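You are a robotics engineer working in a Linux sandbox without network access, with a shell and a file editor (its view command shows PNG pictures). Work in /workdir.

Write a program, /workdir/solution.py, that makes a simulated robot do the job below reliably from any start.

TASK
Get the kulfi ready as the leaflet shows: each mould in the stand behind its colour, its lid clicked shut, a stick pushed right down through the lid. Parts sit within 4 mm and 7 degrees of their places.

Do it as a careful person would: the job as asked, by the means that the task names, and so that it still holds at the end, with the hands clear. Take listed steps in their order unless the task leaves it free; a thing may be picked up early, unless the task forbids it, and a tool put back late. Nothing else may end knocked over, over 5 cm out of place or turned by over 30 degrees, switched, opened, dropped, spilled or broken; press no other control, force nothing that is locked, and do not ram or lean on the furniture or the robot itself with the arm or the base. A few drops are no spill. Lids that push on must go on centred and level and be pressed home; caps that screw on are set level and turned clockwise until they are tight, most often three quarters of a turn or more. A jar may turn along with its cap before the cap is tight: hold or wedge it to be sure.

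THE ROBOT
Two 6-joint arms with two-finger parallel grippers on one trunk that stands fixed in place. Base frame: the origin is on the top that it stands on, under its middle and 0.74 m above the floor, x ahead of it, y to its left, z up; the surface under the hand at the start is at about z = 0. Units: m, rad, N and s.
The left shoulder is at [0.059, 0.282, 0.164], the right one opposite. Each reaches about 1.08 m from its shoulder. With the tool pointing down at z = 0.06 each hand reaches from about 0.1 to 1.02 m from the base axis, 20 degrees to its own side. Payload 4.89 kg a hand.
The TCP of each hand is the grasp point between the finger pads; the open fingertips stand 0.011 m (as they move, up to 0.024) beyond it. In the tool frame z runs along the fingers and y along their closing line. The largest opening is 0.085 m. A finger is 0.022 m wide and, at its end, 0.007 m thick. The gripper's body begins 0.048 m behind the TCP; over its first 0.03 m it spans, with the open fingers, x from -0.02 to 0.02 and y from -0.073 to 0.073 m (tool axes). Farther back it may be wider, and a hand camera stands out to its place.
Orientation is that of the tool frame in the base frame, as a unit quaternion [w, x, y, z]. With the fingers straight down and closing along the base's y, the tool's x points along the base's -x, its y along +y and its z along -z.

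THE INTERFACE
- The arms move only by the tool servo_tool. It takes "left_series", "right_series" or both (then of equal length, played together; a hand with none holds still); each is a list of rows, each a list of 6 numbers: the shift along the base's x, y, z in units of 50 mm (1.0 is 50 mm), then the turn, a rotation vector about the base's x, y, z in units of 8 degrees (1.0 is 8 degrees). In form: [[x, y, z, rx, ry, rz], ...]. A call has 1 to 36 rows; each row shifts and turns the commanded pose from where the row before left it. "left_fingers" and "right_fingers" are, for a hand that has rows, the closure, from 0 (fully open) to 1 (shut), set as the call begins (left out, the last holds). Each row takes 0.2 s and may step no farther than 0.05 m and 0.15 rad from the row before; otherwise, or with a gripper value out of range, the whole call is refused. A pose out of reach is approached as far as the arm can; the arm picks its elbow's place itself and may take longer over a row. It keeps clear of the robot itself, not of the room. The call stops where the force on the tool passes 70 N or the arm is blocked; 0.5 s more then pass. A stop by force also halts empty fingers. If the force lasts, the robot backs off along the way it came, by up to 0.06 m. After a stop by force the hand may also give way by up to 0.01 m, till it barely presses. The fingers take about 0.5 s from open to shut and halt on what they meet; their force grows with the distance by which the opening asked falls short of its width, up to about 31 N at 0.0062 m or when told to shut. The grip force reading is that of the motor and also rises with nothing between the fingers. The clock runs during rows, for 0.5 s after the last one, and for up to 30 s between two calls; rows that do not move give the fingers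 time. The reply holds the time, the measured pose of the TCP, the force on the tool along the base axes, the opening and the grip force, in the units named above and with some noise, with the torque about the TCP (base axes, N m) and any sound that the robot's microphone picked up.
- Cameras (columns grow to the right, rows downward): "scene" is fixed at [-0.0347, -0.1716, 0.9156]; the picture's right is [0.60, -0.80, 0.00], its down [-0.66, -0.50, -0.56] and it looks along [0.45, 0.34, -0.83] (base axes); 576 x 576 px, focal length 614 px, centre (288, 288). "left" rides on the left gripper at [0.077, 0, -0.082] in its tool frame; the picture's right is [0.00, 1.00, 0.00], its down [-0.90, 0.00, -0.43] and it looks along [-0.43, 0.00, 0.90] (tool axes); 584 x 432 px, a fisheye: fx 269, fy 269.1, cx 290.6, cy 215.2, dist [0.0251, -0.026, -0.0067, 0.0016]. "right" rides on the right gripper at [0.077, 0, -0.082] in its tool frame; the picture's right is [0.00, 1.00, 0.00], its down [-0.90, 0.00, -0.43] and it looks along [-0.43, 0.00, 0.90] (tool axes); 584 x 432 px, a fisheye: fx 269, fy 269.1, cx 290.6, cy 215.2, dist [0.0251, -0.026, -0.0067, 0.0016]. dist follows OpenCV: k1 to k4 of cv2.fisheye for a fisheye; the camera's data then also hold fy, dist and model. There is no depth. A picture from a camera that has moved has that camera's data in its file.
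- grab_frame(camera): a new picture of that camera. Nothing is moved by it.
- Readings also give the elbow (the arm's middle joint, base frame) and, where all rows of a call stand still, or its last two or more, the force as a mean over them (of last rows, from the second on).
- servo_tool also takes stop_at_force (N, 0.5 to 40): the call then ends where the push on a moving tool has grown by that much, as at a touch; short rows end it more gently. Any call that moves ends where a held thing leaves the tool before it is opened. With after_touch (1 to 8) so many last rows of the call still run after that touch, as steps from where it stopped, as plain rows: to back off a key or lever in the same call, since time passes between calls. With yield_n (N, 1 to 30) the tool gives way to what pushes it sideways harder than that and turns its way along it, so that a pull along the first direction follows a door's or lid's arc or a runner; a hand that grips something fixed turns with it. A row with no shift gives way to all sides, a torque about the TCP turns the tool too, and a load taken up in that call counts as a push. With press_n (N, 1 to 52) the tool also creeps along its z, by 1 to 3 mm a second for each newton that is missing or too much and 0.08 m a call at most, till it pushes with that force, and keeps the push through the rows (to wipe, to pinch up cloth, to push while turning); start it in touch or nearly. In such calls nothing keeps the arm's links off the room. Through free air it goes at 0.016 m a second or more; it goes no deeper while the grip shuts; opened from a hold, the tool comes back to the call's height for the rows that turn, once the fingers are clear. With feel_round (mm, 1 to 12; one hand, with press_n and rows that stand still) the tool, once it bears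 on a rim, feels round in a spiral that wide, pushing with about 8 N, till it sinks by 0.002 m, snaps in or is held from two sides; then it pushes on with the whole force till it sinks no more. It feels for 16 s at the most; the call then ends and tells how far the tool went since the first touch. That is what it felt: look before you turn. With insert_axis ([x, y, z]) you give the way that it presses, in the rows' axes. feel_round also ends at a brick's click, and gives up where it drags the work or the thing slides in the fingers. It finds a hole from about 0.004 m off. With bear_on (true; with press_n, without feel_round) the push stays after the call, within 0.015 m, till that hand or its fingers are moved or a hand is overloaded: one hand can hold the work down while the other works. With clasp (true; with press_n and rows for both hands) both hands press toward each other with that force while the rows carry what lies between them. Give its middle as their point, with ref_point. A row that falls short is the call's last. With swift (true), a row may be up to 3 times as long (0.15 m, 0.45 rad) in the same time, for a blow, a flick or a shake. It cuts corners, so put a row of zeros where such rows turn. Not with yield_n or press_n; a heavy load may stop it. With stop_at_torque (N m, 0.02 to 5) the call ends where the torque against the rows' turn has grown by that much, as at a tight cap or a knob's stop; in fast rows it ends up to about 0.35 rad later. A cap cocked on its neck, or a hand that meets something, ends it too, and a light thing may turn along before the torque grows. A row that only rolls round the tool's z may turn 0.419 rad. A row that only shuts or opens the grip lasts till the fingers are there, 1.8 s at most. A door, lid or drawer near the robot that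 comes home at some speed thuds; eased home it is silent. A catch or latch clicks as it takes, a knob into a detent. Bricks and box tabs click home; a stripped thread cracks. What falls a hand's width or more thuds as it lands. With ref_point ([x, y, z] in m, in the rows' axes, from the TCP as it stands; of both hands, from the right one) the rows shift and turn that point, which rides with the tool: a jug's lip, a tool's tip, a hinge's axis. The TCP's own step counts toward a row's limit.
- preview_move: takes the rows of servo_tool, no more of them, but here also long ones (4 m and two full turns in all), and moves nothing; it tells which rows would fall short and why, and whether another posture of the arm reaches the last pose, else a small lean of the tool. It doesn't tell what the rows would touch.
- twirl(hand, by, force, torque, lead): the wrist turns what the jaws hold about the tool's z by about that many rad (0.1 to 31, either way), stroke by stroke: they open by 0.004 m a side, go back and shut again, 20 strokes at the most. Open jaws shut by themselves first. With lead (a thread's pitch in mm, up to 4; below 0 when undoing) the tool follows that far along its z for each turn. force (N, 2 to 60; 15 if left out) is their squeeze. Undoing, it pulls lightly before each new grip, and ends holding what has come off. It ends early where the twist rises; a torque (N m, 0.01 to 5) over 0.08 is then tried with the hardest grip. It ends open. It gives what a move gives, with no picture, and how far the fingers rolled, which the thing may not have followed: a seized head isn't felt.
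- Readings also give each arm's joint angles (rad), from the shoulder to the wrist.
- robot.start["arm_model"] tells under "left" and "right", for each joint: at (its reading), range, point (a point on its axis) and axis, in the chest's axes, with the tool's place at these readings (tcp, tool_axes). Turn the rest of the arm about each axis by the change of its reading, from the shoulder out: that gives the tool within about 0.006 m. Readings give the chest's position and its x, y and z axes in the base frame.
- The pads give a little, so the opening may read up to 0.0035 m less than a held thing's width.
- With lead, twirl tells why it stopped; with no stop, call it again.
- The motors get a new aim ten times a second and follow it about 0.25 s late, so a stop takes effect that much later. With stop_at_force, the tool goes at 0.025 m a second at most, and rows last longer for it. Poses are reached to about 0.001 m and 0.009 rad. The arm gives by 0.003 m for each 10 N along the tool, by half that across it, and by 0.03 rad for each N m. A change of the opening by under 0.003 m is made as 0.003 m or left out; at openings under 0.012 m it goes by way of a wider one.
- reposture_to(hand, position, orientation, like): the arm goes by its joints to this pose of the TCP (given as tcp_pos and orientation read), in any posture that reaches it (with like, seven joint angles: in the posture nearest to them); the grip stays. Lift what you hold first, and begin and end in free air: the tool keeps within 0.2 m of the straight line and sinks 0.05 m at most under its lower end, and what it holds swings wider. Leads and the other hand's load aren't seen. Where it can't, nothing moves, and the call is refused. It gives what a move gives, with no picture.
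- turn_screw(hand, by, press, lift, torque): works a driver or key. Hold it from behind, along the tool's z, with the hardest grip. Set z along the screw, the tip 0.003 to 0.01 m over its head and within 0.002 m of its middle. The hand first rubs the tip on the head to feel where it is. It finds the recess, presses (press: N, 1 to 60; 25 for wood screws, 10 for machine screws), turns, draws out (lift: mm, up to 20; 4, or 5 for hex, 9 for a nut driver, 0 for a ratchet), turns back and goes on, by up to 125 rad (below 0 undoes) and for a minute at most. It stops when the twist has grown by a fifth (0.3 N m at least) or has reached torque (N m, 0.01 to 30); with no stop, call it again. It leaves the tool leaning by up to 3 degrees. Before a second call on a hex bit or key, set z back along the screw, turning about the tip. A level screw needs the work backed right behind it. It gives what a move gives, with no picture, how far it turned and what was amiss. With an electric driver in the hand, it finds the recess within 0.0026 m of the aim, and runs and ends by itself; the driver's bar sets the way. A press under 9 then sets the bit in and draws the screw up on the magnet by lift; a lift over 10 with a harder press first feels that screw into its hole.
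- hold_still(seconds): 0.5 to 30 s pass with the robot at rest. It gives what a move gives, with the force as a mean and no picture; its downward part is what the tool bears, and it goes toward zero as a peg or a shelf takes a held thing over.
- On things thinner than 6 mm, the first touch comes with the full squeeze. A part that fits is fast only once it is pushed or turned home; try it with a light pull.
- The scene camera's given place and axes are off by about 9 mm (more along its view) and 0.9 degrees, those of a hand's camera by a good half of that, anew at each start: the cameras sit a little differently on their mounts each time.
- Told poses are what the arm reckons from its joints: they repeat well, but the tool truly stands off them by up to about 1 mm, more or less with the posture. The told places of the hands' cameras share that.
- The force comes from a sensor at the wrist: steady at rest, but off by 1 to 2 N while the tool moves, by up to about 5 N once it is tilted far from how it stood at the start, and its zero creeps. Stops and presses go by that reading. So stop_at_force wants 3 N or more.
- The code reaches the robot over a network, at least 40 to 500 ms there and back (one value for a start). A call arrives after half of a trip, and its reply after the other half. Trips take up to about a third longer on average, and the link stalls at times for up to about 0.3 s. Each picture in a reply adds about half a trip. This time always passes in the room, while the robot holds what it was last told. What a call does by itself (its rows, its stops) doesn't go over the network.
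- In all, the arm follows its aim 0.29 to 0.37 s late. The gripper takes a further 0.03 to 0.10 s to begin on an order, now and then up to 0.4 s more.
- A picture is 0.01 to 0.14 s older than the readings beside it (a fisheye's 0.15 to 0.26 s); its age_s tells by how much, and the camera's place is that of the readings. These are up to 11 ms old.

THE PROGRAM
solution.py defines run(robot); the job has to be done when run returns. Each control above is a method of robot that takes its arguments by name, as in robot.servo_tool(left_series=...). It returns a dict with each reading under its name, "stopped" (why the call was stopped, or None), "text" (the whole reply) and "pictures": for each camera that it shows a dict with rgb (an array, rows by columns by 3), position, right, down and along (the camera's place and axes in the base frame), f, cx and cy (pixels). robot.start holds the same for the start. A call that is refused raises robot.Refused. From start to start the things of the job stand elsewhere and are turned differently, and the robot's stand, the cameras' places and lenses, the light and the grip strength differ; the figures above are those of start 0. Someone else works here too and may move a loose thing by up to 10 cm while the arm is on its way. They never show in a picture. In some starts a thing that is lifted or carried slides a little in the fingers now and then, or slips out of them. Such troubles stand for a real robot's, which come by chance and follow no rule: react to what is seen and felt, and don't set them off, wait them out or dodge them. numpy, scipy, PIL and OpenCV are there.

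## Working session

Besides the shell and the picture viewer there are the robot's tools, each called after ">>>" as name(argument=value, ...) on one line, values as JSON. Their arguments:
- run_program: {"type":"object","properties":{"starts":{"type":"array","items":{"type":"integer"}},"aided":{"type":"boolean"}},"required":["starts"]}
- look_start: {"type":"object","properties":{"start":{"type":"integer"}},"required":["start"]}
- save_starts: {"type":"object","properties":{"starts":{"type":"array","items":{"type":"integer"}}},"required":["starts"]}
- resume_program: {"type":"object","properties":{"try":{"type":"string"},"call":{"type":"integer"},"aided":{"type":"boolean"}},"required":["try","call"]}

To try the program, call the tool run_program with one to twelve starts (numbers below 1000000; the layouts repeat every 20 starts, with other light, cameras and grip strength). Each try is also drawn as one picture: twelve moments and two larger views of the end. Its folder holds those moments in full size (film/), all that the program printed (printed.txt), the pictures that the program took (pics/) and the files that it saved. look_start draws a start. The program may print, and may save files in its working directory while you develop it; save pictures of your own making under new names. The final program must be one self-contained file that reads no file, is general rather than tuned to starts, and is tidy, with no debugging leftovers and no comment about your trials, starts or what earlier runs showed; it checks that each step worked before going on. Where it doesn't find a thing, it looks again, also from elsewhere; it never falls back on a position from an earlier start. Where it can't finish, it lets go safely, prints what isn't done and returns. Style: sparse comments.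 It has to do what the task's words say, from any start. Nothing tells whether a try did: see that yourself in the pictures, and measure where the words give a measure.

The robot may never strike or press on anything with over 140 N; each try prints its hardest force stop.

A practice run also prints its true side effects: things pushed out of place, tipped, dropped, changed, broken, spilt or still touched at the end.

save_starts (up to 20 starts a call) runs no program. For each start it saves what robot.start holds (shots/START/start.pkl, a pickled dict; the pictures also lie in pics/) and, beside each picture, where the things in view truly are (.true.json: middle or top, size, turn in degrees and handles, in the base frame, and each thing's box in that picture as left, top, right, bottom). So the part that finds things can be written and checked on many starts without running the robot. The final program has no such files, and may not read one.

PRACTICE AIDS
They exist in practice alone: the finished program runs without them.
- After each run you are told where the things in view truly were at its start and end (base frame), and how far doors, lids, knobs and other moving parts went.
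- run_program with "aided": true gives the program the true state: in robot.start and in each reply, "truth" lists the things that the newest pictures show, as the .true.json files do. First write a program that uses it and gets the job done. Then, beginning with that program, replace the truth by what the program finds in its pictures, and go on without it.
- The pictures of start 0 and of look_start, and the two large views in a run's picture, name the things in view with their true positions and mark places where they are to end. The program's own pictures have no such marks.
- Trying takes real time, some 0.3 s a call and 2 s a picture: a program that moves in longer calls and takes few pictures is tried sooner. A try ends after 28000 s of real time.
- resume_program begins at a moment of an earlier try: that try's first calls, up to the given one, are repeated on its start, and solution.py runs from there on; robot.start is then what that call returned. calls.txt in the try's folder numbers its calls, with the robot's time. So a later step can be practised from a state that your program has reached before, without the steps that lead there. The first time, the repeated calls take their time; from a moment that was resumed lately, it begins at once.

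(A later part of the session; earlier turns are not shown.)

```bash
cd /workdir; ls; ls src dev runs; wc -l src/*.py; cat build.sh; cat dev/extra.py
```

```text
build.sh
dev
pics
runs
shots
solution.py
src
start0
dev:
a.png
base.py
cal005.pkl
cam.py
extra.py
lg.sh
lib.py
m1.png
m2.png
mont.py
resume.txt
show.py
showfull.py
slides.py
src_v1
sv.py
t1.py
t10.py
t11.py
t12.py
t13.py
t14.py
t15.py
t2.py
t3.py
t4.py
t5.py
t6.py
t7.py
t8.py
t9.py

runs:
002_start0
003_start0
003_start13
003_start3
004_start0
005_start1
005_start14
005_start15
005_start18
005_start4
005_start6
005_start7
005_start8
006_start0
007_start0
007_start2
007_start3
007_start5
008_start0
009_start10
009_start11
009_start12
009_start16
009_start3
009_start9
010_start21
010_start23
010_start24
010_start26
010_start28
010_start32
010_start33
010_start34
010_start37
010_start39
011_start0
012_start40
012_start43
012_start48

src:
10_model.py
20_vision.py
30_arm.py
40_room.py
50_job.py
90_dev.py
  228 src/10_model.py
  416 src/20_vision.py
  101 src/30_arm.py
  127 src/40_room.py
  353 src/50_job.py
   96 src/90_dev.py
 1321 total
#!/bin/sh
cd /workdir
if [ "$1" = final ]; then cat src/[1-8]*.py > solution.py; else cat src/[1-9]*.py > solution.py; fi
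python3 -c "import ast;ast.parse(open('/workdir/solution.py').read())" && wc -l solution.py
def _drop(self,part,rng):
    room,arm=self.room,self.arm
    self.pick(part); kind=self.held.kind
    start=arm.pose; high={'stick':0.25,'lid':0.13}.get(kind,0.17)
    u=rng.random(); s=0 if u<0.3 else rng.uniform(0,0.9)
    z=high if s else rng.uniform(start.position[2]+0.03,high)
    p=at_height(start.position+s*(room.stand.middle-start.position)+np.r_[rng.normal(0,0.012,2),0],z)
    tilt=heading(rng.uniform(0,6.3))*np.radians(rng.choice([4,8,25,45] if kind=='lid' else [3,6,12]))
    arm.move([start.at_height(z),Pose(p,turn(tilt)@start.rotation)])
    arm.gap=arm.width+0.02; self.held=None
    arm.move([arm.pose.moved(UP*0.05)])
    _log('DROPPED',kind,_f(p)); vs=self.views_round(at_height(p,0)); _marks.append((kind,p,[v.n for v in vs],_plain(room.loose)))
    _pk.dump(_marks,open('marks.pkl','wb'))
_marks=[]
def _work(self):
    self.prepare(); room=self.room; rng=np.random.default_rng(int(self.mount[0]*1e7)%1000)
    upto=int(rng.integers(0,3)) if False else _UPTO
    for stage,slot in product(range(3),SLOTS):
        kind=STEPS[stage] if stage else slot[0]
        try:
            parts=[p for p in room.loose if p.kind==kind]
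            part=min(parts,key=lambda p:apart(p.top,room.stand.middle))
            if stage==0 and SLOTS.index(slot) in _SKIP or stage>0 and (SLOTS.index(slot) in _SKIP or stage==2 and SLOTS.index(slot)%2): _drop(self,part,rng)
            elif room.stage[slot]==stage:
                self.pick(part); (self.seat_mould,self.shut_lid,self.sink_stick)[stage](slot); room.stage[slot]+=1
        except (Setback,ValueError) as e:
            print(stage,slot,e); self.recover()
            if self.held: self.arm.fingers(0.07); self.held=None
_UPTO=0; _SKIP=(1,3,4,5)
Job.work=_work
```

```bash
cd /workdir; cat src/0*.py src/1*.py
```

```text
"""Kulfi job: moulds into the stand, lids clicked shut, sticks pushed down. The left arm works by its hand camera."""
from collections import namedtuple
from itertools import permutations, product

import cv2
import numpy as np
from scipy import ndimage
from scipy.optimize import least_squares
from scipy.spatial.transform import Rotation

Shape = namedtuple("Shape", "top_radius foot_radius length lip")
MOULD = Shape(0.021, 0.015, 0.074, 0.0015)
ABOVE_PLATE = Shape(0.021, 0.018, 0.038, 0.0015)
LID = Shape(0.0238, 0.0238, 0.0126, 0.0003)
STICK = Shape(0.0025, 0.0025, 0.110, 0.0)
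COLOURS = ("green", "orange", "pink")
SHAPES = {"green": MOULD, "orange": MOULD, "pink": MOULD, "lid": LID, "stick": STICK}

# how far from its top a part is gripped, how far from the fingertips, and how high they stay over the floor
Grip = namedtuple("Grip", "depth from_tip margin")
GRIPS = {**dict.fromkeys(COLOURS, Grip(0.004, 0.022, 0.002)), "lid": Grip(0.0063, 0.009, 0.0012),
         "stick": Grip(0.012, 0.024, 0.0005)}

BOARD_Z, PLATE_Z, HOLDER_Z = 0.009, 0.044, 0.034
SEATED_RIM_Z, SHUT_LID_Z, SUNK_STICK_Z = 0.082, 0.085, 0.138
LID_Z, LID_HOLE_DEPTH = 0.022, 0.0015
PLATE_HALF = np.array([0.118, 0.080])
COLUMNS, ROWS, HOLE_RADIUS = (-0.075, 0.0, 0.075), (0.045, -0.027), 0.019
LABEL_ROW, LABEL_HALF = -0.065, np.array([0.034, 0.009])

SLOTS = list(product(COLOURS, range(len(ROWS))))
LEAFLET_SLOPE, LEAFLET_TOP, LEAFLET_HALF, WALL_X = 0.56, 0.29, 0.25, 0.66

REST_TILTS = {**dict.fromkeys(COLOURS, (0, 85.4, 180)), "lid": (0, 90, 180), "stick": (90,)}

UP = np.array([0.0, 0.0, 1.0])
DOWN = np.diag([-1.0, 1.0, -1.0])
OPEN, PALM, STIFFNESS = 0.085, 0.05, 2900
ARM_BASE, WRIST_OFFSET, WRIST_LENGTH = np.array([0.06, 0.42, 0.0]), 0.137, 0.242
SHOULDER = np.array([[radius * np.sin(angle), -out, 0.164 - radius * np.cos(angle)]
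                     for radius, end in ((0.088, 0.185), (0.06, 0.215))
                     for angle in np.linspace(-1.2, 1.2, 11) for out in np.linspace(0.085, end, 8)])
CAMERA = np.array([0.077, 0.0, -0.082])
WORK_AREA = np.array([[0.04, -0.42], [0.62, 0.72]])


def unit(v):
    return v / (np.linalg.norm(v, axis=-1, keepdims=True) + 1e-12)


def turn(rotvec):
    return Rotation.from_rotvec(rotvec).as_matrix()


def swing(a, b):
    """The rotation vector of the shortest turn from direction a to direction b."""
    normal = np.cross(a, b)
    return unit(normal) * np.arctan2(np.linalg.norm(normal), a @ b)


def heading(angle):
    return np.stack([np.cos(angle), np.sin(angle), np.zeros_like(angle)], -1)


def at_height(point, z):
    return np.array([point[0], point[1], z])


def apart(a, b):
    return float(np.hypot(a[0] - b[0], a[1] - b[1]))


def ramp(value, low, high):
    return np.clip((value - low) / (high - low), 0, 1)


def grid(low, high, step, z):
    x, y = np.meshgrid(np.arange(low[0], high[0], step), np.arange(low[1], high[1], step), indexing="ij")
    return np.stack([x, y, np.full_like(x, z)], -1)


class Setback(Exception):
    """A step didn't go as planned."""


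class Pose(namedtuple("Pose", "position rotation")):
    def moved(self, shift):
        return Pose(self.position + shift, self.rotation)

    def at_height(self, z):
        return Pose(at_height(self.position, z), self.rotation)

    def twisted(self, angle):
        return Pose(self.position, turn(UP * angle) @ self.rotation)

    def arm_plane(self):
        """The angle of the arm's first joint."""
        x, y, _ = self.position - WRIST_LENGTH * self.rotation[:, 2] - ARM_BASE
        return np.arctan2(y, x) + np.arcsin(min(WRIST_OFFSET / np.hypot(x, y), 1))

    def coordinates(self):
        """Position, lean and twist; the twist is counted so that the wrist's last joint never wraps round."""
        lean, plane = swing(-UP, self.rotation[:, 2]), self.arm_plane()
        upright = turn(-lean) @ self.rotation @ DOWN
        twist = (np.arctan2(upright[1, 0], upright[0, 0]) - plane + np.pi) % (2 * np.pi) - np.pi + plane
        return np.r_[self.position, lean, twist]

    @staticmethod
    def of(coordinates):
        return Pose(coordinates[:3], turn(coordinates[3:6]) @ turn(UP * coordinates[6]) @ DOWN)


def pointing_down(position, yaw=0.0):
    return Pose(np.array(position, float), turn(UP * np.radians(yaw)) @ DOWN)


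class Part:
    """A mould, lid or stick: the middle of its top and its axis from foot to top."""

    def __init__(self, kind, top, axis=UP, score=0.0, shape=None):
        self.kind, self.shape, self.score = kind, shape or SHAPES[kind], score
        self.top, self.axis = np.array(top, float), unit(np.array(axis, float))

    @property
    def foot(self):
        return self.top - self.axis * self.shape.length

    @property
    def middle(self):
        return self.top - self.axis * self.shape.length / 2

    @property
    def tilt(self):
        return float(np.degrees(np.arccos(np.clip(self.axis[2], -1, 1))))

    @property
    def floor(self):
        return float(self.surface(24)[:, 2].min())

    def moved(self, shift):
        return Part(self.kind, self.top + shift, self.axis, self.score, self.shape)

    def flipped(self):
        return Part(self.kind, self.foot, -self.axis, self.score)

    def carried(self, pose):
        return Part(self.kind, pose.position + pose.rotation @ self.top, pose.rotation @ self.axis, self.score)

    def relative(self, pose):
        return Part(self.kind, (self.top - pose.position) @ pose.rotation, self.axis @ pose.rotation, self.score)

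    def distance(self, points):
        offset = points - self.foot
        along = offset @ self.axis
        across = np.sqrt(np.maximum((offset ** 2).sum(-1) - along ** 2, 0))
        top, foot, length, _ = self.shape
        side = across - np.interp(along, [0, length], [foot, top])
        end = np.abs(along - length / 2) - length / 2
        return np.hypot(np.maximum(side, 0), np.maximum(end, 0)) + np.minimum(np.maximum(side, end), 0)

    def surface(self, count=12):
        side = unit(np.cross(self.axis, [0.6, 0.7, 0.39]))
        angle = np.linspace(0, 2 * np.pi, count, endpoint=False)[:, None]
        ring = np.cos(angle) * side + np.sin(angle) * np.cross(self.axis, side)
        top, foot, length, _ = self.shape
        levels = np.linspace(0, 1, int(length / 0.02) + 2)
        return np.concatenate([self.foot + self.axis * length * s + ring * (foot + (top - foot) * s) for s in levels])


def resting(kind, spot, axis):
    """A part with that axis that rests on the floor with its middle over the spot."""
    part = Part(kind, spot, axis)
    return part.moved(spot - at_height(part.middle, part.floor))


def tipped(tilt, bearing):
    return heading(bearing) * np.sin(np.radians(tilt)) + UP * np.cos(np.radians(tilt))


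class Box:
    def __init__(self, x, y, yaw, half, height):
        self.pose, self.half, self.height = np.array([x, y, yaw]), np.array(half), height

    @property
    def middle(self):
        return at_height(self.pose, self.height)

    def distance(self, points):
        local = (points - at_height(self.pose, 0.0)) @ turn(UP * self.pose[2])
        excess = np.abs(local) - [*self.half, self.height]
        return np.linalg.norm(np.maximum(excess, 0), axis=-1) + np.minimum(excess.max(-1), 0)


class Stand(Box):
    """The stand, with the colours of its labels along its own x."""

    def __init__(self, pose, colours, score=0.0):
        super().__init__(*pose, PLATE_HALF, PLATE_Z)
        self.colours, self.score = tuple(colours), score

    def place(self, slot, z):
        colour, row = slot
        local = np.array([[COLUMNS[self.colours.index(colour)], ROWS[row]]])
        return at_height(on_plate(self.pose[None], local)[0, 0], z)


def on_plate(poses, local):
    c, s = np.cos(poses[:, 2:]), np.sin(poses[:, 2:])
    x = poses[:, :1] + c * local[:, 0] - s * local[:, 1]
    y = poses[:, 1:2] + s * local[:, 0] + c * local[:, 1]
    return np.stack([x, y, np.full_like(x, PLATE_Z)], -1)


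def fingertip(gap):
    """How far the fingertips stand beyond the TCP; the fingers swing on 57 mm links."""
    return np.sqrt(0.0572 ** 2 - (gap / 2 - 0.0055) ** 2) - 0.0329


def finger_blocks(gap):
    """Corner pairs of blocks in the tool frame that cover one finger and half of the palm."""
    inner, tip = gap / 2, fingertip(gap)
    return np.array([
        [[-0.011, inner, tip - 0.038], [0.011, inner + 0.0075, tip]],
        [[-0.009, inner, tip - 0.040], [0.009, inner + 0.014, tip - 0.012]],
        [[-0.018, inner - 0.002, tip - 0.056], [0.018, inner + 0.028, tip - 0.036]],
        [[-0.020, inner / 2, -0.060], [0.020, max(inner + 0.031, 0.048), tip - 0.054]],
        [[-0.020, 0.0, -0.095], [0.020, max(inner + 0.031, 0.066), -0.050]],
    ])cat: 'src/0*.py': No such file or directory
```

```bash
cd /workdir; cat src/20_vision.py
```

```text
# ---------------------------------------------------------------- pictures

class View:
    """A picture of the hand camera, white-balanced, with the camera's pose corrected by the mount's error."""

    def __init__(self, picture, mount, gain, pose, gap):
        self.picture, self.pose, self.gap = picture, pose, gap
        self.told = Rotation.from_matrix(np.array([picture[k] for k in ("right", "down", "along")]).T).as_matrix()
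        self.focal = np.array([picture["f"], picture["fy"]])
        self.centre = np.array([picture["cx"], picture["cy"]])
        self.aim(mount)
        self.develop(gain)

    def aim(self, mount):
        self.eye = self.picture["position"] + self.told @ mount[:3]
        self.axes = self.told @ turn(mount[3:])

    def develop(self, gain):
        raw = self.picture["rgb"].astype(np.float32) * np.float32(gain / 255)
        self.rgb = cv2.GaussianBlur(raw, (0, 0), 0.7)
        self.tints = {}
        self.free = np.zeros(raw.shape[:2], np.float32)
        cv2.circle(self.free, tuple(int(c) for c in self.centre), int(1.04 * self.focal[0]), 1.0, -1)
        for (low, high), side in product(finger_blocks(self.gap), (1, -1)):
            corners = np.array(list(product(*zip(low - 0.001, high + 0.001)))) * [1, side, 1]
            self.cover(self.pose.position + corners @ self.pose.rotation.T)
        body = np.array(list(product((-0.03, 0.04), (-0.04, 0.04), (-0.1, -0.075))))
        self.cover(self.pose.position + body @ self.pose.rotation.T)

    def cover(self, points):
        cv2.fillConvexPoly(self.free, cv2.convexHull(self.project(points).round().astype(np.int32)), 0.0)

    def without(self, parts):
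        """This view with the pixels of the given parts left out."""
        view = object.__new__(View)
        view.__dict__.update(self.__dict__, free=self.free.copy())
        for part in parts:
            view.cover(part.surface(24))
        view.free = cv2.erode(view.free, np.ones((3, 3)))
        return view

    def project(self, points):
        local = (points - self.eye) @ self.axes
        radius = np.hypot(local[..., 0], local[..., 1]) + 1e-9
        angle = np.minimum(np.arctan2(radius, local[..., 2]), 1.4)
        bent = angle * np.polyval([*self.picture["dist"][::-1], 1.0], angle * angle)
        return local[..., :2] * (bent / radius)[..., None] * self.focal + self.centre

    @staticmethod
    def pixels(image, uv):
        flat = np.ascontiguousarray(uv, np.float32).reshape(-1, 2)
        padded = np.pad(flat, ((0, -len(flat) % 1024), (0, 0))).reshape(-1, 1024, 2)
        values = cv2.remap(image, padded, None, cv2.INTER_LINEAR)
        return values.reshape(-1, *image.shape[2:])[:len(flat)].reshape(uv.shape[:-1] + image.shape[2:])

    def meet(self, ray, z):
        return self.eye + ray * (z - self.eye[2]) / ray[2]

    def sample(self, image, points):
        return self.pixels(image, self.project(points))

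    def tint(self, kind):
        """How much each pixel looks like that kind of part, from 0 to 1."""
        if kind not in self.tints:
            hue, saturation, value = cv2.split(cv2.cvtColor(cv2.GaussianBlur(self.rgb, (0, 0), 0.7), cv2.COLOR_RGB2HSV))
            if kind == "lid":
                tint = ramp(saturation, 0.3, 0.08) * ramp(value, 0.12, 0.3)
            else:
                middle, full, none, pale, rich = TINTS[kind]
                tint = ramp(np.abs((hue - middle + 180) % 360 - 180), none, full)
                tint *= ramp(saturation, pale, rich) * ramp(value, 0.02, 0.06)
            self.tints[kind] = tint.astype(np.float32)
        return self.tints[kind]

    def step(self, uv, normals, reach):
        """The strength of the colour step across an outline, from 0 to 1."""
        a, b = self.pixels(self.rgb, uv + reach * normals), self.pixels(self.rgb, uv - reach * normals)
        change = np.linalg.norm(a - b, axis=-1) / (0.15 + np.linalg.norm(a + b, axis=-1) / 2)
        return change / (change + 0.12 * np.sqrt(reach))


# hue's middle, its full and its outer half-width, the saturations at which it starts and fully counts
TINTS = {"green": (100, 28, 48, 0.08, 0.2), "orange": (30, 9, 17, 0.38, 0.7), "pink": (332, 15, 24, 0.1, 0.22),
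         "stick": (35, 8, 16, 0.2, 0.4)}


def white_balance(rgb):
    """The gain that makes the palest things in a picture grey."""
    pixels = rgb.reshape(-1, 3).astype(float)
    pixels = pixels[(pixels.max(1) < 250) & (pixels.min(1) > 20)]
    white = pixels[pixels[:, 2] >= np.percentile(pixels[:, 2], 95)].mean(0)
    return white.mean() / white


def maximise(score, start, spread, rounds=10, count=160):
    """Cross-entropy search for the best parameters near the start; score rates a batch of them."""
    random = np.random.default_rng(0)
    mean, covariance = np.array(start, float), np.diag(np.square(spread))
    for _ in range(rounds):
        trials = mean + random.standard_normal((count, len(mean))) @ np.linalg.cholesky(covariance).T
        trials[0] = mean
        best = trials[np.argsort(-score(trials))[:count // 8]]
        weights = np.linspace(2, 0.1, len(best))
        weights /= weights.sum()
        covariance = 0.2 * covariance + 0.8 * (best - mean).T * weights @ (best - mean)
        mean = weights @ best
    return mean


def weighted(values, weights):
    return (values * weights).sum(-1) / (weights.sum(-1) + 1e-9)


def outline(view, shape, tops, axes, count=32):
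    """Pixels, outward normals and weights of the silhouette and of the inner edges, for a batch of poses."""
    top_radius, foot_radius, length, lip = shape
    sight = view.eye - tops
    above = (sight * axes).sum(-1, keepdims=True)
    across = sight - above * axes
    near = unit(across + 1e-7)
    side = np.cross(axes, near)
    cone = (top_radius + (top_radius - foot_radius) / length * above) / np.linalg.norm(across + 1e-7, axis=-1)[:, None]
    limit = np.arccos(np.clip(cone, -1, 1))
    angle = (np.arange(count) + 0.5) * 2 * np.pi / count - np.pi
    ring = np.cos(angle)[:, None] * near[:, None] + np.sin(angle)[:, None] * side[:, None]
    wall = np.abs(angle) < limit
    feet = tops - length * axes
    pieces = []
    for centres, radius, inset, faces in ((tops, top_radius, lip, above > 0), (feet, foot_radius, 0, above < -length)):
        uv = view.project(centres[:, None] + (radius - inset * (wall & faces))[..., None] * ring)
        pieces.append((uv, (np.roll(uv, -1, 1) - np.roll(uv, 1, 1)) / 2, wall ^ faces, wall & faces))
    share = np.linspace(0.1, 0.9, 3 + int(count * length / 0.4))[:, None]
    for sign in (1, -1):
        out = np.cos(limit) * near + sign * np.sin(limit) * side
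        uv = view.project((tops + top_radius * out)[:, None] * share + (feet + foot_radius * out)[:, None] * (1 - share))
        shown = np.broadcast_to(np.abs(cone) < 1, uv.shape[:2])
        pieces.append((uv, np.gradient(uv, axis=1), shown, np.zeros_like(shown)))
    uv, tangents, outer, inner = (np.concatenate(p, 1) for p in zip(*pieces))
    lengths = np.linalg.norm(tangents, axis=-1) + 1e-9
    normals = tangents[..., ::-1] * [1, -1] / lengths[..., None]
    normals *= np.sign(((uv - view.project((tops + feet) / 2)[:, None]) * normals).sum(-1, keepdims=True))
    return uv, normals, lengths * outer, lengths * inner


def rate(view, kind, shape, tops, axes, reach, colour=0.5, count=32):
    """How well each pose fits the picture, by its colour's border and by its edges."""
    uv, normals, outer, inner = outline(view, shape, tops, np.broadcast_to(axes, tops.shape), count)
    free = view.pixels(view.free, uv)
    score = 0.0
    if colour > 0:
        tint = view.tint(kind)
        border = view.pixels(tint, uv - (reach + 0.5) * normals) - view.pixels(tint, uv + (reach + 0.5) * normals)
        score = colour * weighted(border, outer * free)
    if colour < 1:
        score = score + (1 - colour) * weighted(view.step(uv, normals, reach), (outer + inner) * free)
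    return score * ramp(weighted(free, outer), 0.15, 0.4)


def fit(views, part, moves, tilts=(), colour=0.3):
    """Refits a part; moves and tilts are the shifts and the turns about its top that it may have made."""
    moves, tilts = np.reshape(moves, (-1, 3)), np.reshape(tilts, (-1, 3))

    def poses(x):
        return part.top + x[:, :len(moves)] @ moves, Rotation.from_rotvec(x[:, len(moves):] @ tilts).apply(part.axis)

    def scores(x, reach, share):
        return np.array([rate(v, part.kind, part.shape, *poses(x), reach, share, 40) for v in views])

    size = len(moves) + len(tilts)
    x = maximise(lambda x: scores(x, 2.5, colour).mean(0) - 0.002 * (x ** 2).sum(1),
                 np.zeros(size), np.ones(size), 2 + size)
    x = maximise(lambda x: scores(x, 1.0, colour / 2).mean(0), x, np.full(size, 0.2), 3 + size)[None]
    tops, axes = poses(x)
    return Part(part.kind, tops[0], axes[0], float(scores(x, 2.0, colour).min()), part.shape)


def level(size):
    return np.eye(3)[:2] * size


def strongest(parts, spacing, most):
    kept = []
    for part in sorted(parts, key=lambda p: -p.score):
        if len(kept) < most and all(apart(part.middle, other.middle) > spacing for other in kept):
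            kept.append(part)
    return kept


# ---------------------------------------------------------------- the stand

def find_stand(view, colours=None):
    """The stand by its three labels in a row and by the grey plate behind them."""
    step = 0.003
    points = grid(*WORK_AREA, step, PLATE_Z)
    uv = view.project(points)
    free = view.pixels(view.free, uv)
    maps = {kind: cv2.blur(view.pixels(view.tint(kind), uv) * free, (3, 3)) for kind in (*COLOURS, "lid")}
    plate = [(x, y) for x in (-0.112, -0.0375, 0.0375, 0.112) for y in (-0.045, -0.02, 0.009, 0.04, 0.07)]
    plate += [(x, -0.05) for x in COLUMNS]

    def mean_at(image, local, yaw):
        shifts = on_plate(np.array([[0, 0, yaw]]), np.array(local))[0, :, :2] / step
        return np.mean([np.roll(image, (-round(i), -round(j)), (0, 1)) for i, j in shifts], 0)

    best = Stand(np.zeros(3), COLOURS, -1.0)
    for yaw in np.radians(np.arange(0, 360, 4)):
        grey = mean_at(maps["lid"], plate, yaw)
        labels = {}
        for order in [colours] if colours else permutations(COLOURS):
            for kind, x in zip(order, COLUMNS):
                if (kind, x) not in labels:
                    strip = [(x + d, LABEL_ROW) for d in (-0.027, -0.009, 0.009, 0.027)]
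                    labels[kind, x] = mean_at(maps[kind], strip, yaw)
            total = np.cbrt(np.prod([labels[key] + 0.02 for key in zip(order, COLUMNS)], 0)) * grey
            i, j = np.unravel_index(total.argmax(), total.shape)
            if total[i, j] > best.score:
                best = Stand([*points[i, j, :2], yaw], order, float(total[i, j]))
    return best


def stand_edges(empty):
    """Points and outward normals, on the plate, of the labels' borders and of the empty holes."""
    points, normals = [], []
    for x in COLUMNS:
        for sign in (1, -1):
            for share in np.linspace(-0.92, 0.92, 12):
                points.append([x + share * LABEL_HALF[0], LABEL_ROW + sign * LABEL_HALF[1]])
                normals.append([0, sign])
            for share in np.linspace(-0.8, 0.8, 6):
                points.append([x + sign * LABEL_HALF[0], LABEL_ROW + share * LABEL_HALF[1]])
                normals.append([sign, 0])
    for centre in empty:
        for normal in heading(np.linspace(0, 2 * np.pi, 24, endpoint=False))[:, :2]:
            points.append(centre + HOLE_RADIUS * normal)
            normals.append(normal)
    return np.array(points), np.array(normals)


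def fit_stand(view, stand, filled=(), spread=0.004):
    """Refits the stand; its score tells how clearly its labels and empty holes show where they should."""
    empty = [(x, y) for (kind, x), (row, y) in product(zip(stand.colours, COLUMNS), enumerate(ROWS))
             if (kind, row) not in filled]
    points, normals = stand_edges(empty)
    labels = len(COLUMNS) * 36

    def score(poses, reach):
        uv = view.project(on_plate(poses, points))
        along = view.project(on_plate(poses, points + 0.001 * normals[:, ::-1] * [-1, 1])) - uv
        across = unit(along)[..., ::-1] * [1, -1]
        free = view.pixels(view.free, uv)
        return weighted(view.step(uv, across, reach), free) * ramp(free.mean(1), 0.1, 0.25)

    scale = np.array([spread, spread, spread * 8])
    pose = maximise(lambda p: score(p, 3.0), stand.pose, scale, 5)
    pose = maximise(lambda p: score(p, 1.0), pose, scale / 5, 6)
    inside = view.project(on_plate(pose[None], (points - 0.002 * normals)[:labels]))[0].reshape(3, -1, 2)
    free = view.pixels(view.free, inside)
    painted = np.array([view.pixels(view.tint(kind), uv) for kind, uv in zip(stand.colours, inside)])
    paint = weighted(painted.ravel(), free.ravel()) if free.sum() > 12 else 0.6
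    return Stand(pose, stand.colours, float(score(pose[None], 1.5)[0] * ramp(paint, 0.2, 0.6)))


# ---------------------------------------------------------------- lids, moulds and sticks

def ring_mean(image, inner, outer):
    radius = np.hypot(*np.mgrid[-int(outer):int(outer) + 1, -int(outer):int(outer) + 1])
    kernel = ((radius >= inner) & (radius <= outer)).astype(np.float32)
    return cv2.filter2D(image, -1, kernel / kernel.sum())


def peaks(score, size, least):
    i, j = np.nonzero((score == ndimage.maximum_filter(score, size)) & (score > least))
    order = np.argsort(-score[i, j])
    return i[order], j[order]


def find_lids(view, z):
    """Lids with their tops at about that height: even white discs with a dark middle."""
    points = grid(*WORK_AREA, 0.001, z)
    uv = view.project(points)
    white = view.pixels(view.rgb, uv).min(-1)
    disc = ring_mean(white, 7, 19)
    rough = np.sqrt(np.maximum(ring_mean(white * white, 7, 19) - disc * disc, 0))
    score = (disc - ring_mean(white, 0, 2) - rough) / (disc + 0.1)
    score *= ring_mean(view.pixels(view.tint("lid") * view.free, uv), 7, 19) > 0.6
    lids = [fit([view], Part("lid", p), level(0.001), colour=0.0) for p in points[peaks(score, 25, 0.12)][:14]]
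    return strongest([lid for lid in lids if lid.score > 0.6], 0.035, 12)


def lid_hole(view, top):
    """The middle of the dark hole of a level lid, at the height of its top; None where it doesn't show."""
    centre = top - UP * LID_HOLE_DEPTH
    for _ in range(4):
        points = grid(centre - 0.009, centre + 0.009, 0.00025, centre[2])
        uv = view.project(points)
        grey = view.pixels(view.rgb, uv).mean(-1)
        radius = np.linalg.norm(points - centre, axis=-1)
        white, dark = np.percentile(grey[radius > 0.0065], 30), grey[radius < 0.005].min()
        if dark > 0.7 * white or view.pixels(view.free, uv).min() < 0.5:
            return None
        weights = np.maximum(0.55 * white + 0.45 * dark - grey, 0) * (radius < 0.006)
        centre = np.tensordot(weights, points, 2) / weights.sum()
    return centre + UP * LID_HOLE_DEPTH if apart(centre, top) < 0.005 else None


def calibrate(views, lids):
    """The error of the camera's mount and the lids' places, from their holes seen out of several poses."""
    tops, sightings = np.array([lid.top for lid in lids]), []
    for view in views:
        for lid in find_lids(view, tops[0, 2]):
            gaps = np.linalg.norm(tops - lid.top, axis=1)
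            hole = lid_hole(view, lid.top)
            if gaps.min() < 0.03 and hole is not None:
                sightings.append((view, gaps.argmin(), view.project(hole - UP * LID_HOLE_DEPTH)))

    def residuals(x):
        for view in views:
            view.aim(x[:6])
        holes = np.c_[x[6:].reshape(-1, 2), tops[:, 2] - LID_HOLE_DEPTH]
        misses = [view.project(holes[k]) - uv for view, k, uv in sightings]
        return np.concatenate([*misses, x[:3] * 10, x[3:6] * 5, x[6:] - tops[:, :2].ravel()])

    x = np.r_[np.zeros(6), tops[:, :2].ravel()]
    for loss, scale in (("soft_l1", 1.0), ("cauchy", 0.4)):
        x = least_squares(residuals, x, loss=loss, f_scale=scale, x_scale=0.001).x
    good = np.linalg.norm(residuals(x)[:2 * len(sightings)].reshape(-1, 2), axis=1) < 0.8
    support = [sum(ok for ok, s in zip(good, sightings) if s[0] is view) for view in views]
    return x[:6], support


def rim_middle(view, top):
    """The exact middle of a mould's rim, seen from straight above, by where its colour ends."""
    outward = heading(np.linspace(0, 2 * np.pi, 72, endpoint=False))
    steps = np.linspace(-0.002, 0.002, 41)
    for _ in range(2):
        uv = view.project(top + outward[:, None] * (MOULD.top_radius + steps[:, None]))
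        falls = -np.gradient(np.ptp(view.pixels(view.rgb, uv), axis=-1), axis=1)
        edges = weighted(steps, np.maximum(falls - 0.5 * falls.max(1, keepdims=True), 0))
        shown = view.pixels(view.free, uv).min(1)
        shift = least_squares(lambda x: shown * (outward[:, :2] @ x[:2] + x[2] - 1000 * edges), np.zeros(3),
                              loss="cauchy", f_scale=0.25).x
        top = top + at_height(shift, 0.0) / 1000
    return top


def find_standing_moulds(view, z=BOARD_Z + MOULD.length):
    points = grid(*WORK_AREA, 0.003, z)
    uv = view.project(points)
    moulds = []
    for kind in COLOURS:
        tops = points[ring_mean(view.pixels(view.tint(kind) * view.free, uv), 0, 6) > 0.45]
        if len(tops):
            scores = rate(view, kind, MOULD, tops, UP, 2.0, 0.7, 16)
            rough = strongest([Part(kind, t, score=s) for t, s in zip(tops, scores) if s > 0.3], 0.03, 5)
            moulds += [fit([view], part, level(0.002), colour=0.5) for part in rough]
    return strongest([m for m in moulds if m.score > 0.45], 0.03, 9)


def streak(view, points, axes):
    """How much a thin bamboo-coloured line along the axes shows at the points; and whether they show."""
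    side = unit(np.cross(points - view.eye, axes)) * 0.005
    uv = view.project(points)
    shift = view.project(points + side) - uv
    middle, left, right = (view.pixels(view.rgb, uv + s * shift) for s in (0, 1, -1))
    ridge = np.sqrt(np.maximum(((middle - left) * (middle - right)).sum(-1), 0))
    ridge /= 0.1 + np.linalg.norm(middle, axis=-1)
    return ridge / (ridge + 0.12) * view.pixels(view.tint("stick"), uv), view.pixels(view.free, uv)


def rate_sticks(views, tops, axes, shown_length):
    """How well sticks with these tops fit the views, over that much of their length."""
    drops = np.linspace(0.004, shown_length, 12)[:, None]
    axes = np.broadcast_to(axes, tops.shape)[..., None, :]
    scores = []
    for view in views:
        line, free = streak(view, tops[..., None, :] - drops * axes, axes)
        beyond = streak(view, tops[..., None, :] + np.array([[0.006], [0.012]]) * axes, axes)[0].mean(-1)
        scores.append((weighted(line, free) - 0.2 * beyond) * ramp(free.mean(-1), 0.2, 0.5))
    return (np.mean(scores, 0) + np.min(scores, 0)) / 2


def fit_stick(views, stick, moves, shown_length=0.075):
    moves = np.reshape(moves, (-1, 3))
    x = maximise(lambda x: rate_sticks(views, stick.top + x @ moves, stick.axis, shown_length),
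                 np.zeros(len(moves)), np.ones(len(moves)), 6)
    top = stick.top + x @ moves
    return Part("stick", top, stick.axis, float(rate_sticks(views, top[None], stick.axis, shown_length)[0]))


def find_standing_sticks(views, near):
    points = grid(near - 0.2, near + 0.2, 0.002, BOARD_Z + STICK.length)
    score = rate_sticks(views, points, UP, 0.075)
    sticks = [fit_stick(views, Part("stick", p), level(0.001)) for p in points[peaks(score, 11, 0.2)][:10]]
    return strongest([s for s in sticks if s.score > 0.38], 0.02, 10)


def stick_end(view, stick):
    """The direction from the camera to the foot of a stick in the hand; None if unseen."""
    step = 0.00025
    drops = np.arange(0.055, 0.16, step)[:, None]
    side = unit(np.cross(stick.top - view.eye, stick.axis))
    slants = np.linspace(-0.03, 0.03, 13)[:, None, None]
    lines = stick.top - drops * stick.axis + side * slants * (drops - 0.012)
    yellow = view.rgb[..., 0] - view.rgb[..., 2]
    flanks = np.minimum(*(view.sample(yellow, lines + sign * 0.006 * side) for sign in (1, -1)))
    ridges = view.sample(yellow, lines) - np.maximum(flanks, 0)
    ridge = ridges[ridges[:, :160].mean(1).argmax()]
    bright = np.median(ridge[:120])
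    if bright < 0.04:
        return None
    end = np.cumsum(ridge - 0.5 * bright).argmax()
    start = max(end - 60, 0)
    end = start + np.cumsum(ridge[start:end + 40] - 0.5 * np.median(ridge[start:end + 1])).argmax()
    return unit(stick.top - drops[end] * stick.axis - view.eye)
```

```bash
cd /workdir; cat src/30_arm.py src/40_room.py
```

```text
# ---------------------------------------------------------------- the arm

def between(start, goals, step, angle):
    """Poses from the start through the goals, no farther apart than the step and the angle."""
    poses, last = [], start.coordinates()
    for goal in goals:
        change = goal.coordinates() - last
        turning = np.linalg.norm(change[3:6]) + abs(change[6])
        count = int(np.ceil(max(np.linalg.norm(change[:3]) / step, turning / angle, 1)))
        poses += [Pose.of(last + change * (k + 1) / count) for k in range(count)]
        last = last + change
    return poses


class Arm:
    """One arm: pose is where it was last told to be, measured is where it says that it is."""

    def __init__(self, robot, side):
        self.robot, self.side = robot, side
        self.read(robot.start)
        self.pose, self.gap = self.measured, OPEN
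        self.snapped = False

    def read(self, reply):
        w, x, y, z = reply[f"{self.side}_orientation"]
        self.measured = Pose(np.array(reply[f"{self.side}_tcp_pos"], float), Rotation.from_quat([x, y, z, w]).as_matrix())
        self.width = reply[f"{self.side}_grip_width"]
        self.force = np.array(reply[f"{self.side}_contact_force"], float)

    def rows(self, poses):
        rows = []
        for a, b in zip([self.pose, *poses], poses):
            turned = Rotation.from_matrix(b.rotation @ a.rotation.T).as_rotvec(degrees=True)
            rows.append(np.r_[(b.position - a.position) / 0.05, turned / 8].tolist())
        return rows

    def can_follow(self, goals):
        rows = self.rows(between(self.pose, goals, 0.09, 0.4))
        try:
            reply = self.robot.preview_move(**{f"{self.side}_series": rows})
        except self.robot.Refused:
            return False
        return f"{self.side} hand would fall short" not in reply

    def play(self, poses, **options):
        """Runs through the poses; returns why the arm stopped early, or None."""
        for first in range(0, len(poses), 36):
            batch = poses[first:first + 36]
            reply = self.robot.servo_tool(**{f"{self.side}_series": self.rows(batch),
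                                             f"{self.side}_fingers": 1 - self.gap / OPEN}, **options)
            self.read(reply)
            self.snapped |= "snap" in str(reply.get("heard"))
            self.pose = self.measured if reply["stopped"] else batch[-1]
            if reply["stopped"]:
                return reply["stopped"]
        return None

    def move(self, goals, step=0.04):
        """Moves through free air, with a short rest at each goal."""
        poses, start = [], self.pose
        for goal in goals:
            poses += between(start, [goal], step, 0.13) + [goal]
            start = goal
        stopped = self.play(poses + [start])
        if stopped:
            raise Setback(stopped)
        miss = self.measured.position - self.pose.position
        slant = Rotation.from_matrix(self.measured.rotation @ self.pose.rotation.T).magnitude()
        self.pose = self.pose.moved(miss / 3) if np.linalg.norm(miss) < 0.0015 and slant < 0.012 else self.measured
        if np.linalg.norm(miss) > 0.008:
            raise Setback("the arm fell short")

    def feel(self, goal, force, step=0.005):
        """Moves slowly to the goal; returns whether it met that force on the way."""
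        start = self.pose
        stopped = self.play(between(start, [goal], step, 0.03) + [goal], stop_at_force=force)
        if stopped and "as much as was asked" not in stopped:
            raise Setback(stopped)
        if stopped:
            line = unit(goal.position - start.position)
            self.pose = goal.moved(line * (line @ (self.measured.position - goal.position)))
        return bool(stopped)

    def push(self, force):
        """Leans on what the tool touches with about that force, by the arm's own give; returns how low it got."""
        goal = self.pose.at_height(self.measured.position[2] - force / STIFFNESS)
        self.play(between(self.pose, [goal], 0.003, 0.1) + [goal])
        lowest = self.measured.position[2]
        self.play([goal.at_height(lowest)])
        return lowest

    def feel_round(self, radius, force):
        """Presses down and searches sideways until the held thing sinks in."""
        self.play([self.pose] * 3, press_n=force, feel_round=radius * 1000, insert_axis=[0, 0, -1])
        self.pose = self.measured

    def fingers(self, gap):
        self.gap = gap
        self.play([self.pose] * 2)


# ---------------------------------------------------------------- what stands where, and ways past it

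Grasp = namedtuple("Grasp", "closing lean gap")


def hand_balls(gap):
    """Middles, in the tool frame, and radii of balls that cover the hand, its camera and the wrist."""
    points = np.array([p for low, high in finger_blocks(gap) for p in
                       product(*(np.linspace(a, b, int((b - a) / 0.014) + 2) for a, b in zip(low, high)))])
    balls = np.array([[*CAMERA, 0.024], [0.045, 0, -0.1, 0.025], [0, 0, -0.11, 0.044], [0, 0, -0.155, 0.046],
                      [0, 0, -0.2, 0.055], [0, 0, -WRIST_LENGTH, 0.075]])
    return np.r_[points, points * [1, -1, 1], balls[:, :3]], np.r_[np.zeros(2 * len(points)), balls[:, 3]]


def off_the_floor(pose, part, gap):
    """The pose, raised so far that the fingertips stay off the floor on which the part rests."""
    across, closing, along = pose.rotation[2]
    lowest = pose.position[2] + along * fingertip(2 * part.shape.top_radius) - 0.011 * abs(across) - gap / 2 * abs(closing)
    return pose.moved(UP * max(part.floor + GRIPS[part.kind].margin - lowest, 0))


def grasp_pose(part, grasp):
    """The hand's pose round a part; lean is the angle between the fingers and the part's axis."""
    closing = unit(grasp.closing - part.axis * (grasp.closing @ part.axis))
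    along = turn(closing * np.radians(grasp.lean)) @ -part.axis
    depth, from_tip, _ = GRIPS[part.kind]
    position = part.top - part.axis * depth - along * (fingertip(2 * part.shape.top_radius) - from_tip)
    return off_the_floor(Pose(position, np.array([np.cross(closing, along), closing, along]).T), part, grasp.gap)


def hover_over(pose, height, share):
    """A pose above the given one, set off so that the camera comes nearer to looking straight down on it."""
    return pose.moved(UP * height - share * at_height(pose.rotation @ CAMERA, 0.0))


def slant(pose):
    return float(np.degrees(np.arccos(np.clip(-pose.rotation[2, 2], -1, 1))))


def slant_cost(degrees):
    return 0.02 * degrees + 0.08 * max(degrees - 50, 0)


def awkwardness(pose):
    return slant_cost(slant(pose)) + 0.3 * abs(pose.coordinates()[6])


def grasp_options(part, most_lean):
    """Grasps with their costs; a part that can't be set upright from a grasp has to be put down on the way."""
    radius = part.shape.top_radius
    level_line = unit(np.cross(UP, part.axis)) if 10 < part.tilt < 170 else np.array([0.0, 1.0, 0.0])
    leans = range(-most_lean, 1 if part.kind == "stick" else most_lean + 1, 15)
    for spin, lean, play in product(range(0, 360, 15), leans, (0.02, 0.011)):
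        grasp = Grasp(turn(part.axis * np.radians(spin)) @ level_line, lean, 2 * radius + play)
        if abs(grasp.closing[2]) * grasp.gap > 0.9 * radius:
            continue
        pose = grasp_pose(part, grasp)
        if slant(pose) < 62:
            onward = min(tilt / 30 + slant_cost(abs(abs(lean) - tilt)) for tilt in (0, 90, 180))
            yield awkwardness(pose) + onward + 0.6 * (play < 0.02) + 2 * (part.kind == "lid" and lean != 0), grasp


def cheapest(options, clearance, possible):
    """Of (cost, option) pairs, the possible one with the least cost, counting a want of clearance as cost."""
    waiting = []
    for cost, option in [*sorted(options, key=lambda pair: pair[0]), (np.inf, None)]:
        waiting.sort(key=lambda pair: -pair[0])
        while waiting and waiting[-1][0] <= cost:
            if possible(waiting[-1][1]):
                return waiting[-1][1]
            waiting.pop()
        if option is not None and (room := clearance(option)) > 0.001:
            waiting.append((cost + 200 * max(0.008 - room, 0), option))
    return None


class Room:
    def __init__(self):
        self.stand, self.holder, self.leaflet = None, None, None
        self.loose, self.spots = [], []
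        self.stage = dict.fromkeys(SLOTS, 0)

    def finished(self, slot):
        """The parts of one place of the stand as they are to end, from below."""
        return [Part(slot[0], self.stand.place(slot, SEATED_RIM_Z), shape=ABOVE_PLATE),
                Part("lid", self.stand.place(slot, SHUT_LID_Z)), Part("stick", self.stand.place(slot, SUNK_STICK_Z))]

    def in_stand(self, besides=None):
        return [part for slot in SLOTS if slot != besides and self.stand
                for part in self.finished(slot)[:self.stage[slot]]]

    def background_distance(self, points):
        """The distance from the wall and from the leaflet, which leans back from its foot."""
        x, y, z = points.T
        if self.leaflet is None:
            return WALL_X - x
        foot, middle = self.leaflet
        leaflet = np.max([0.87 * (foot + LEAFLET_SLOPE * z - x), z - LEAFLET_TOP, np.abs(y - middle) - LEAFLET_HALF], 0)
        return np.minimum(leaflet, WALL_X - x)

    def shoulder_room(self, poses):
        """The least distance of the parts from the housing at the foot of the upper arm, which swings low."""
        points = np.concatenate([ARM_BASE + SHOULDER @ turn(UP * pose.arm_plane()).T for pose in poses])
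        return min([0.03] + [part.distance(points).min() for part in (*self.loose, *self.in_stand())])

    def clearance(self, poses, gap, held=None, ignore=None, slot=None):
        """The least distance of the hand, and of what it holds, from everything known."""
        points, radii = hand_balls(gap)
        if held:
            points = np.r_[points, held.surface()]
            radii = np.pad(radii, (0, len(points) - len(radii)))
        points = np.concatenate([pose.position + points @ pose.rotation.T for pose in poses])
        radii = np.tile(radii, len(poses))
        floor = points[:, 2] - radii + np.where(radii > 0, -BOARD_Z, 0.008)
        least = min((self.background_distance(points) - radii).min(), floor.min(), 0.03)
        low = points[:, 2] - radii < 0.2
        if low.any():
            points, radii = points[low], radii[low]
            for thing in (self.stand, self.holder, *self.in_stand(slot), *self.loose):
                if thing and thing is not ignore:
                    least = min(least, (thing.distance(points) - radii).min())
        return least

    def room_at(self, pose, gap, **besides):
        return min(self.clearance([pose], gap, **besides), self.shoulder_room([pose]))
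```

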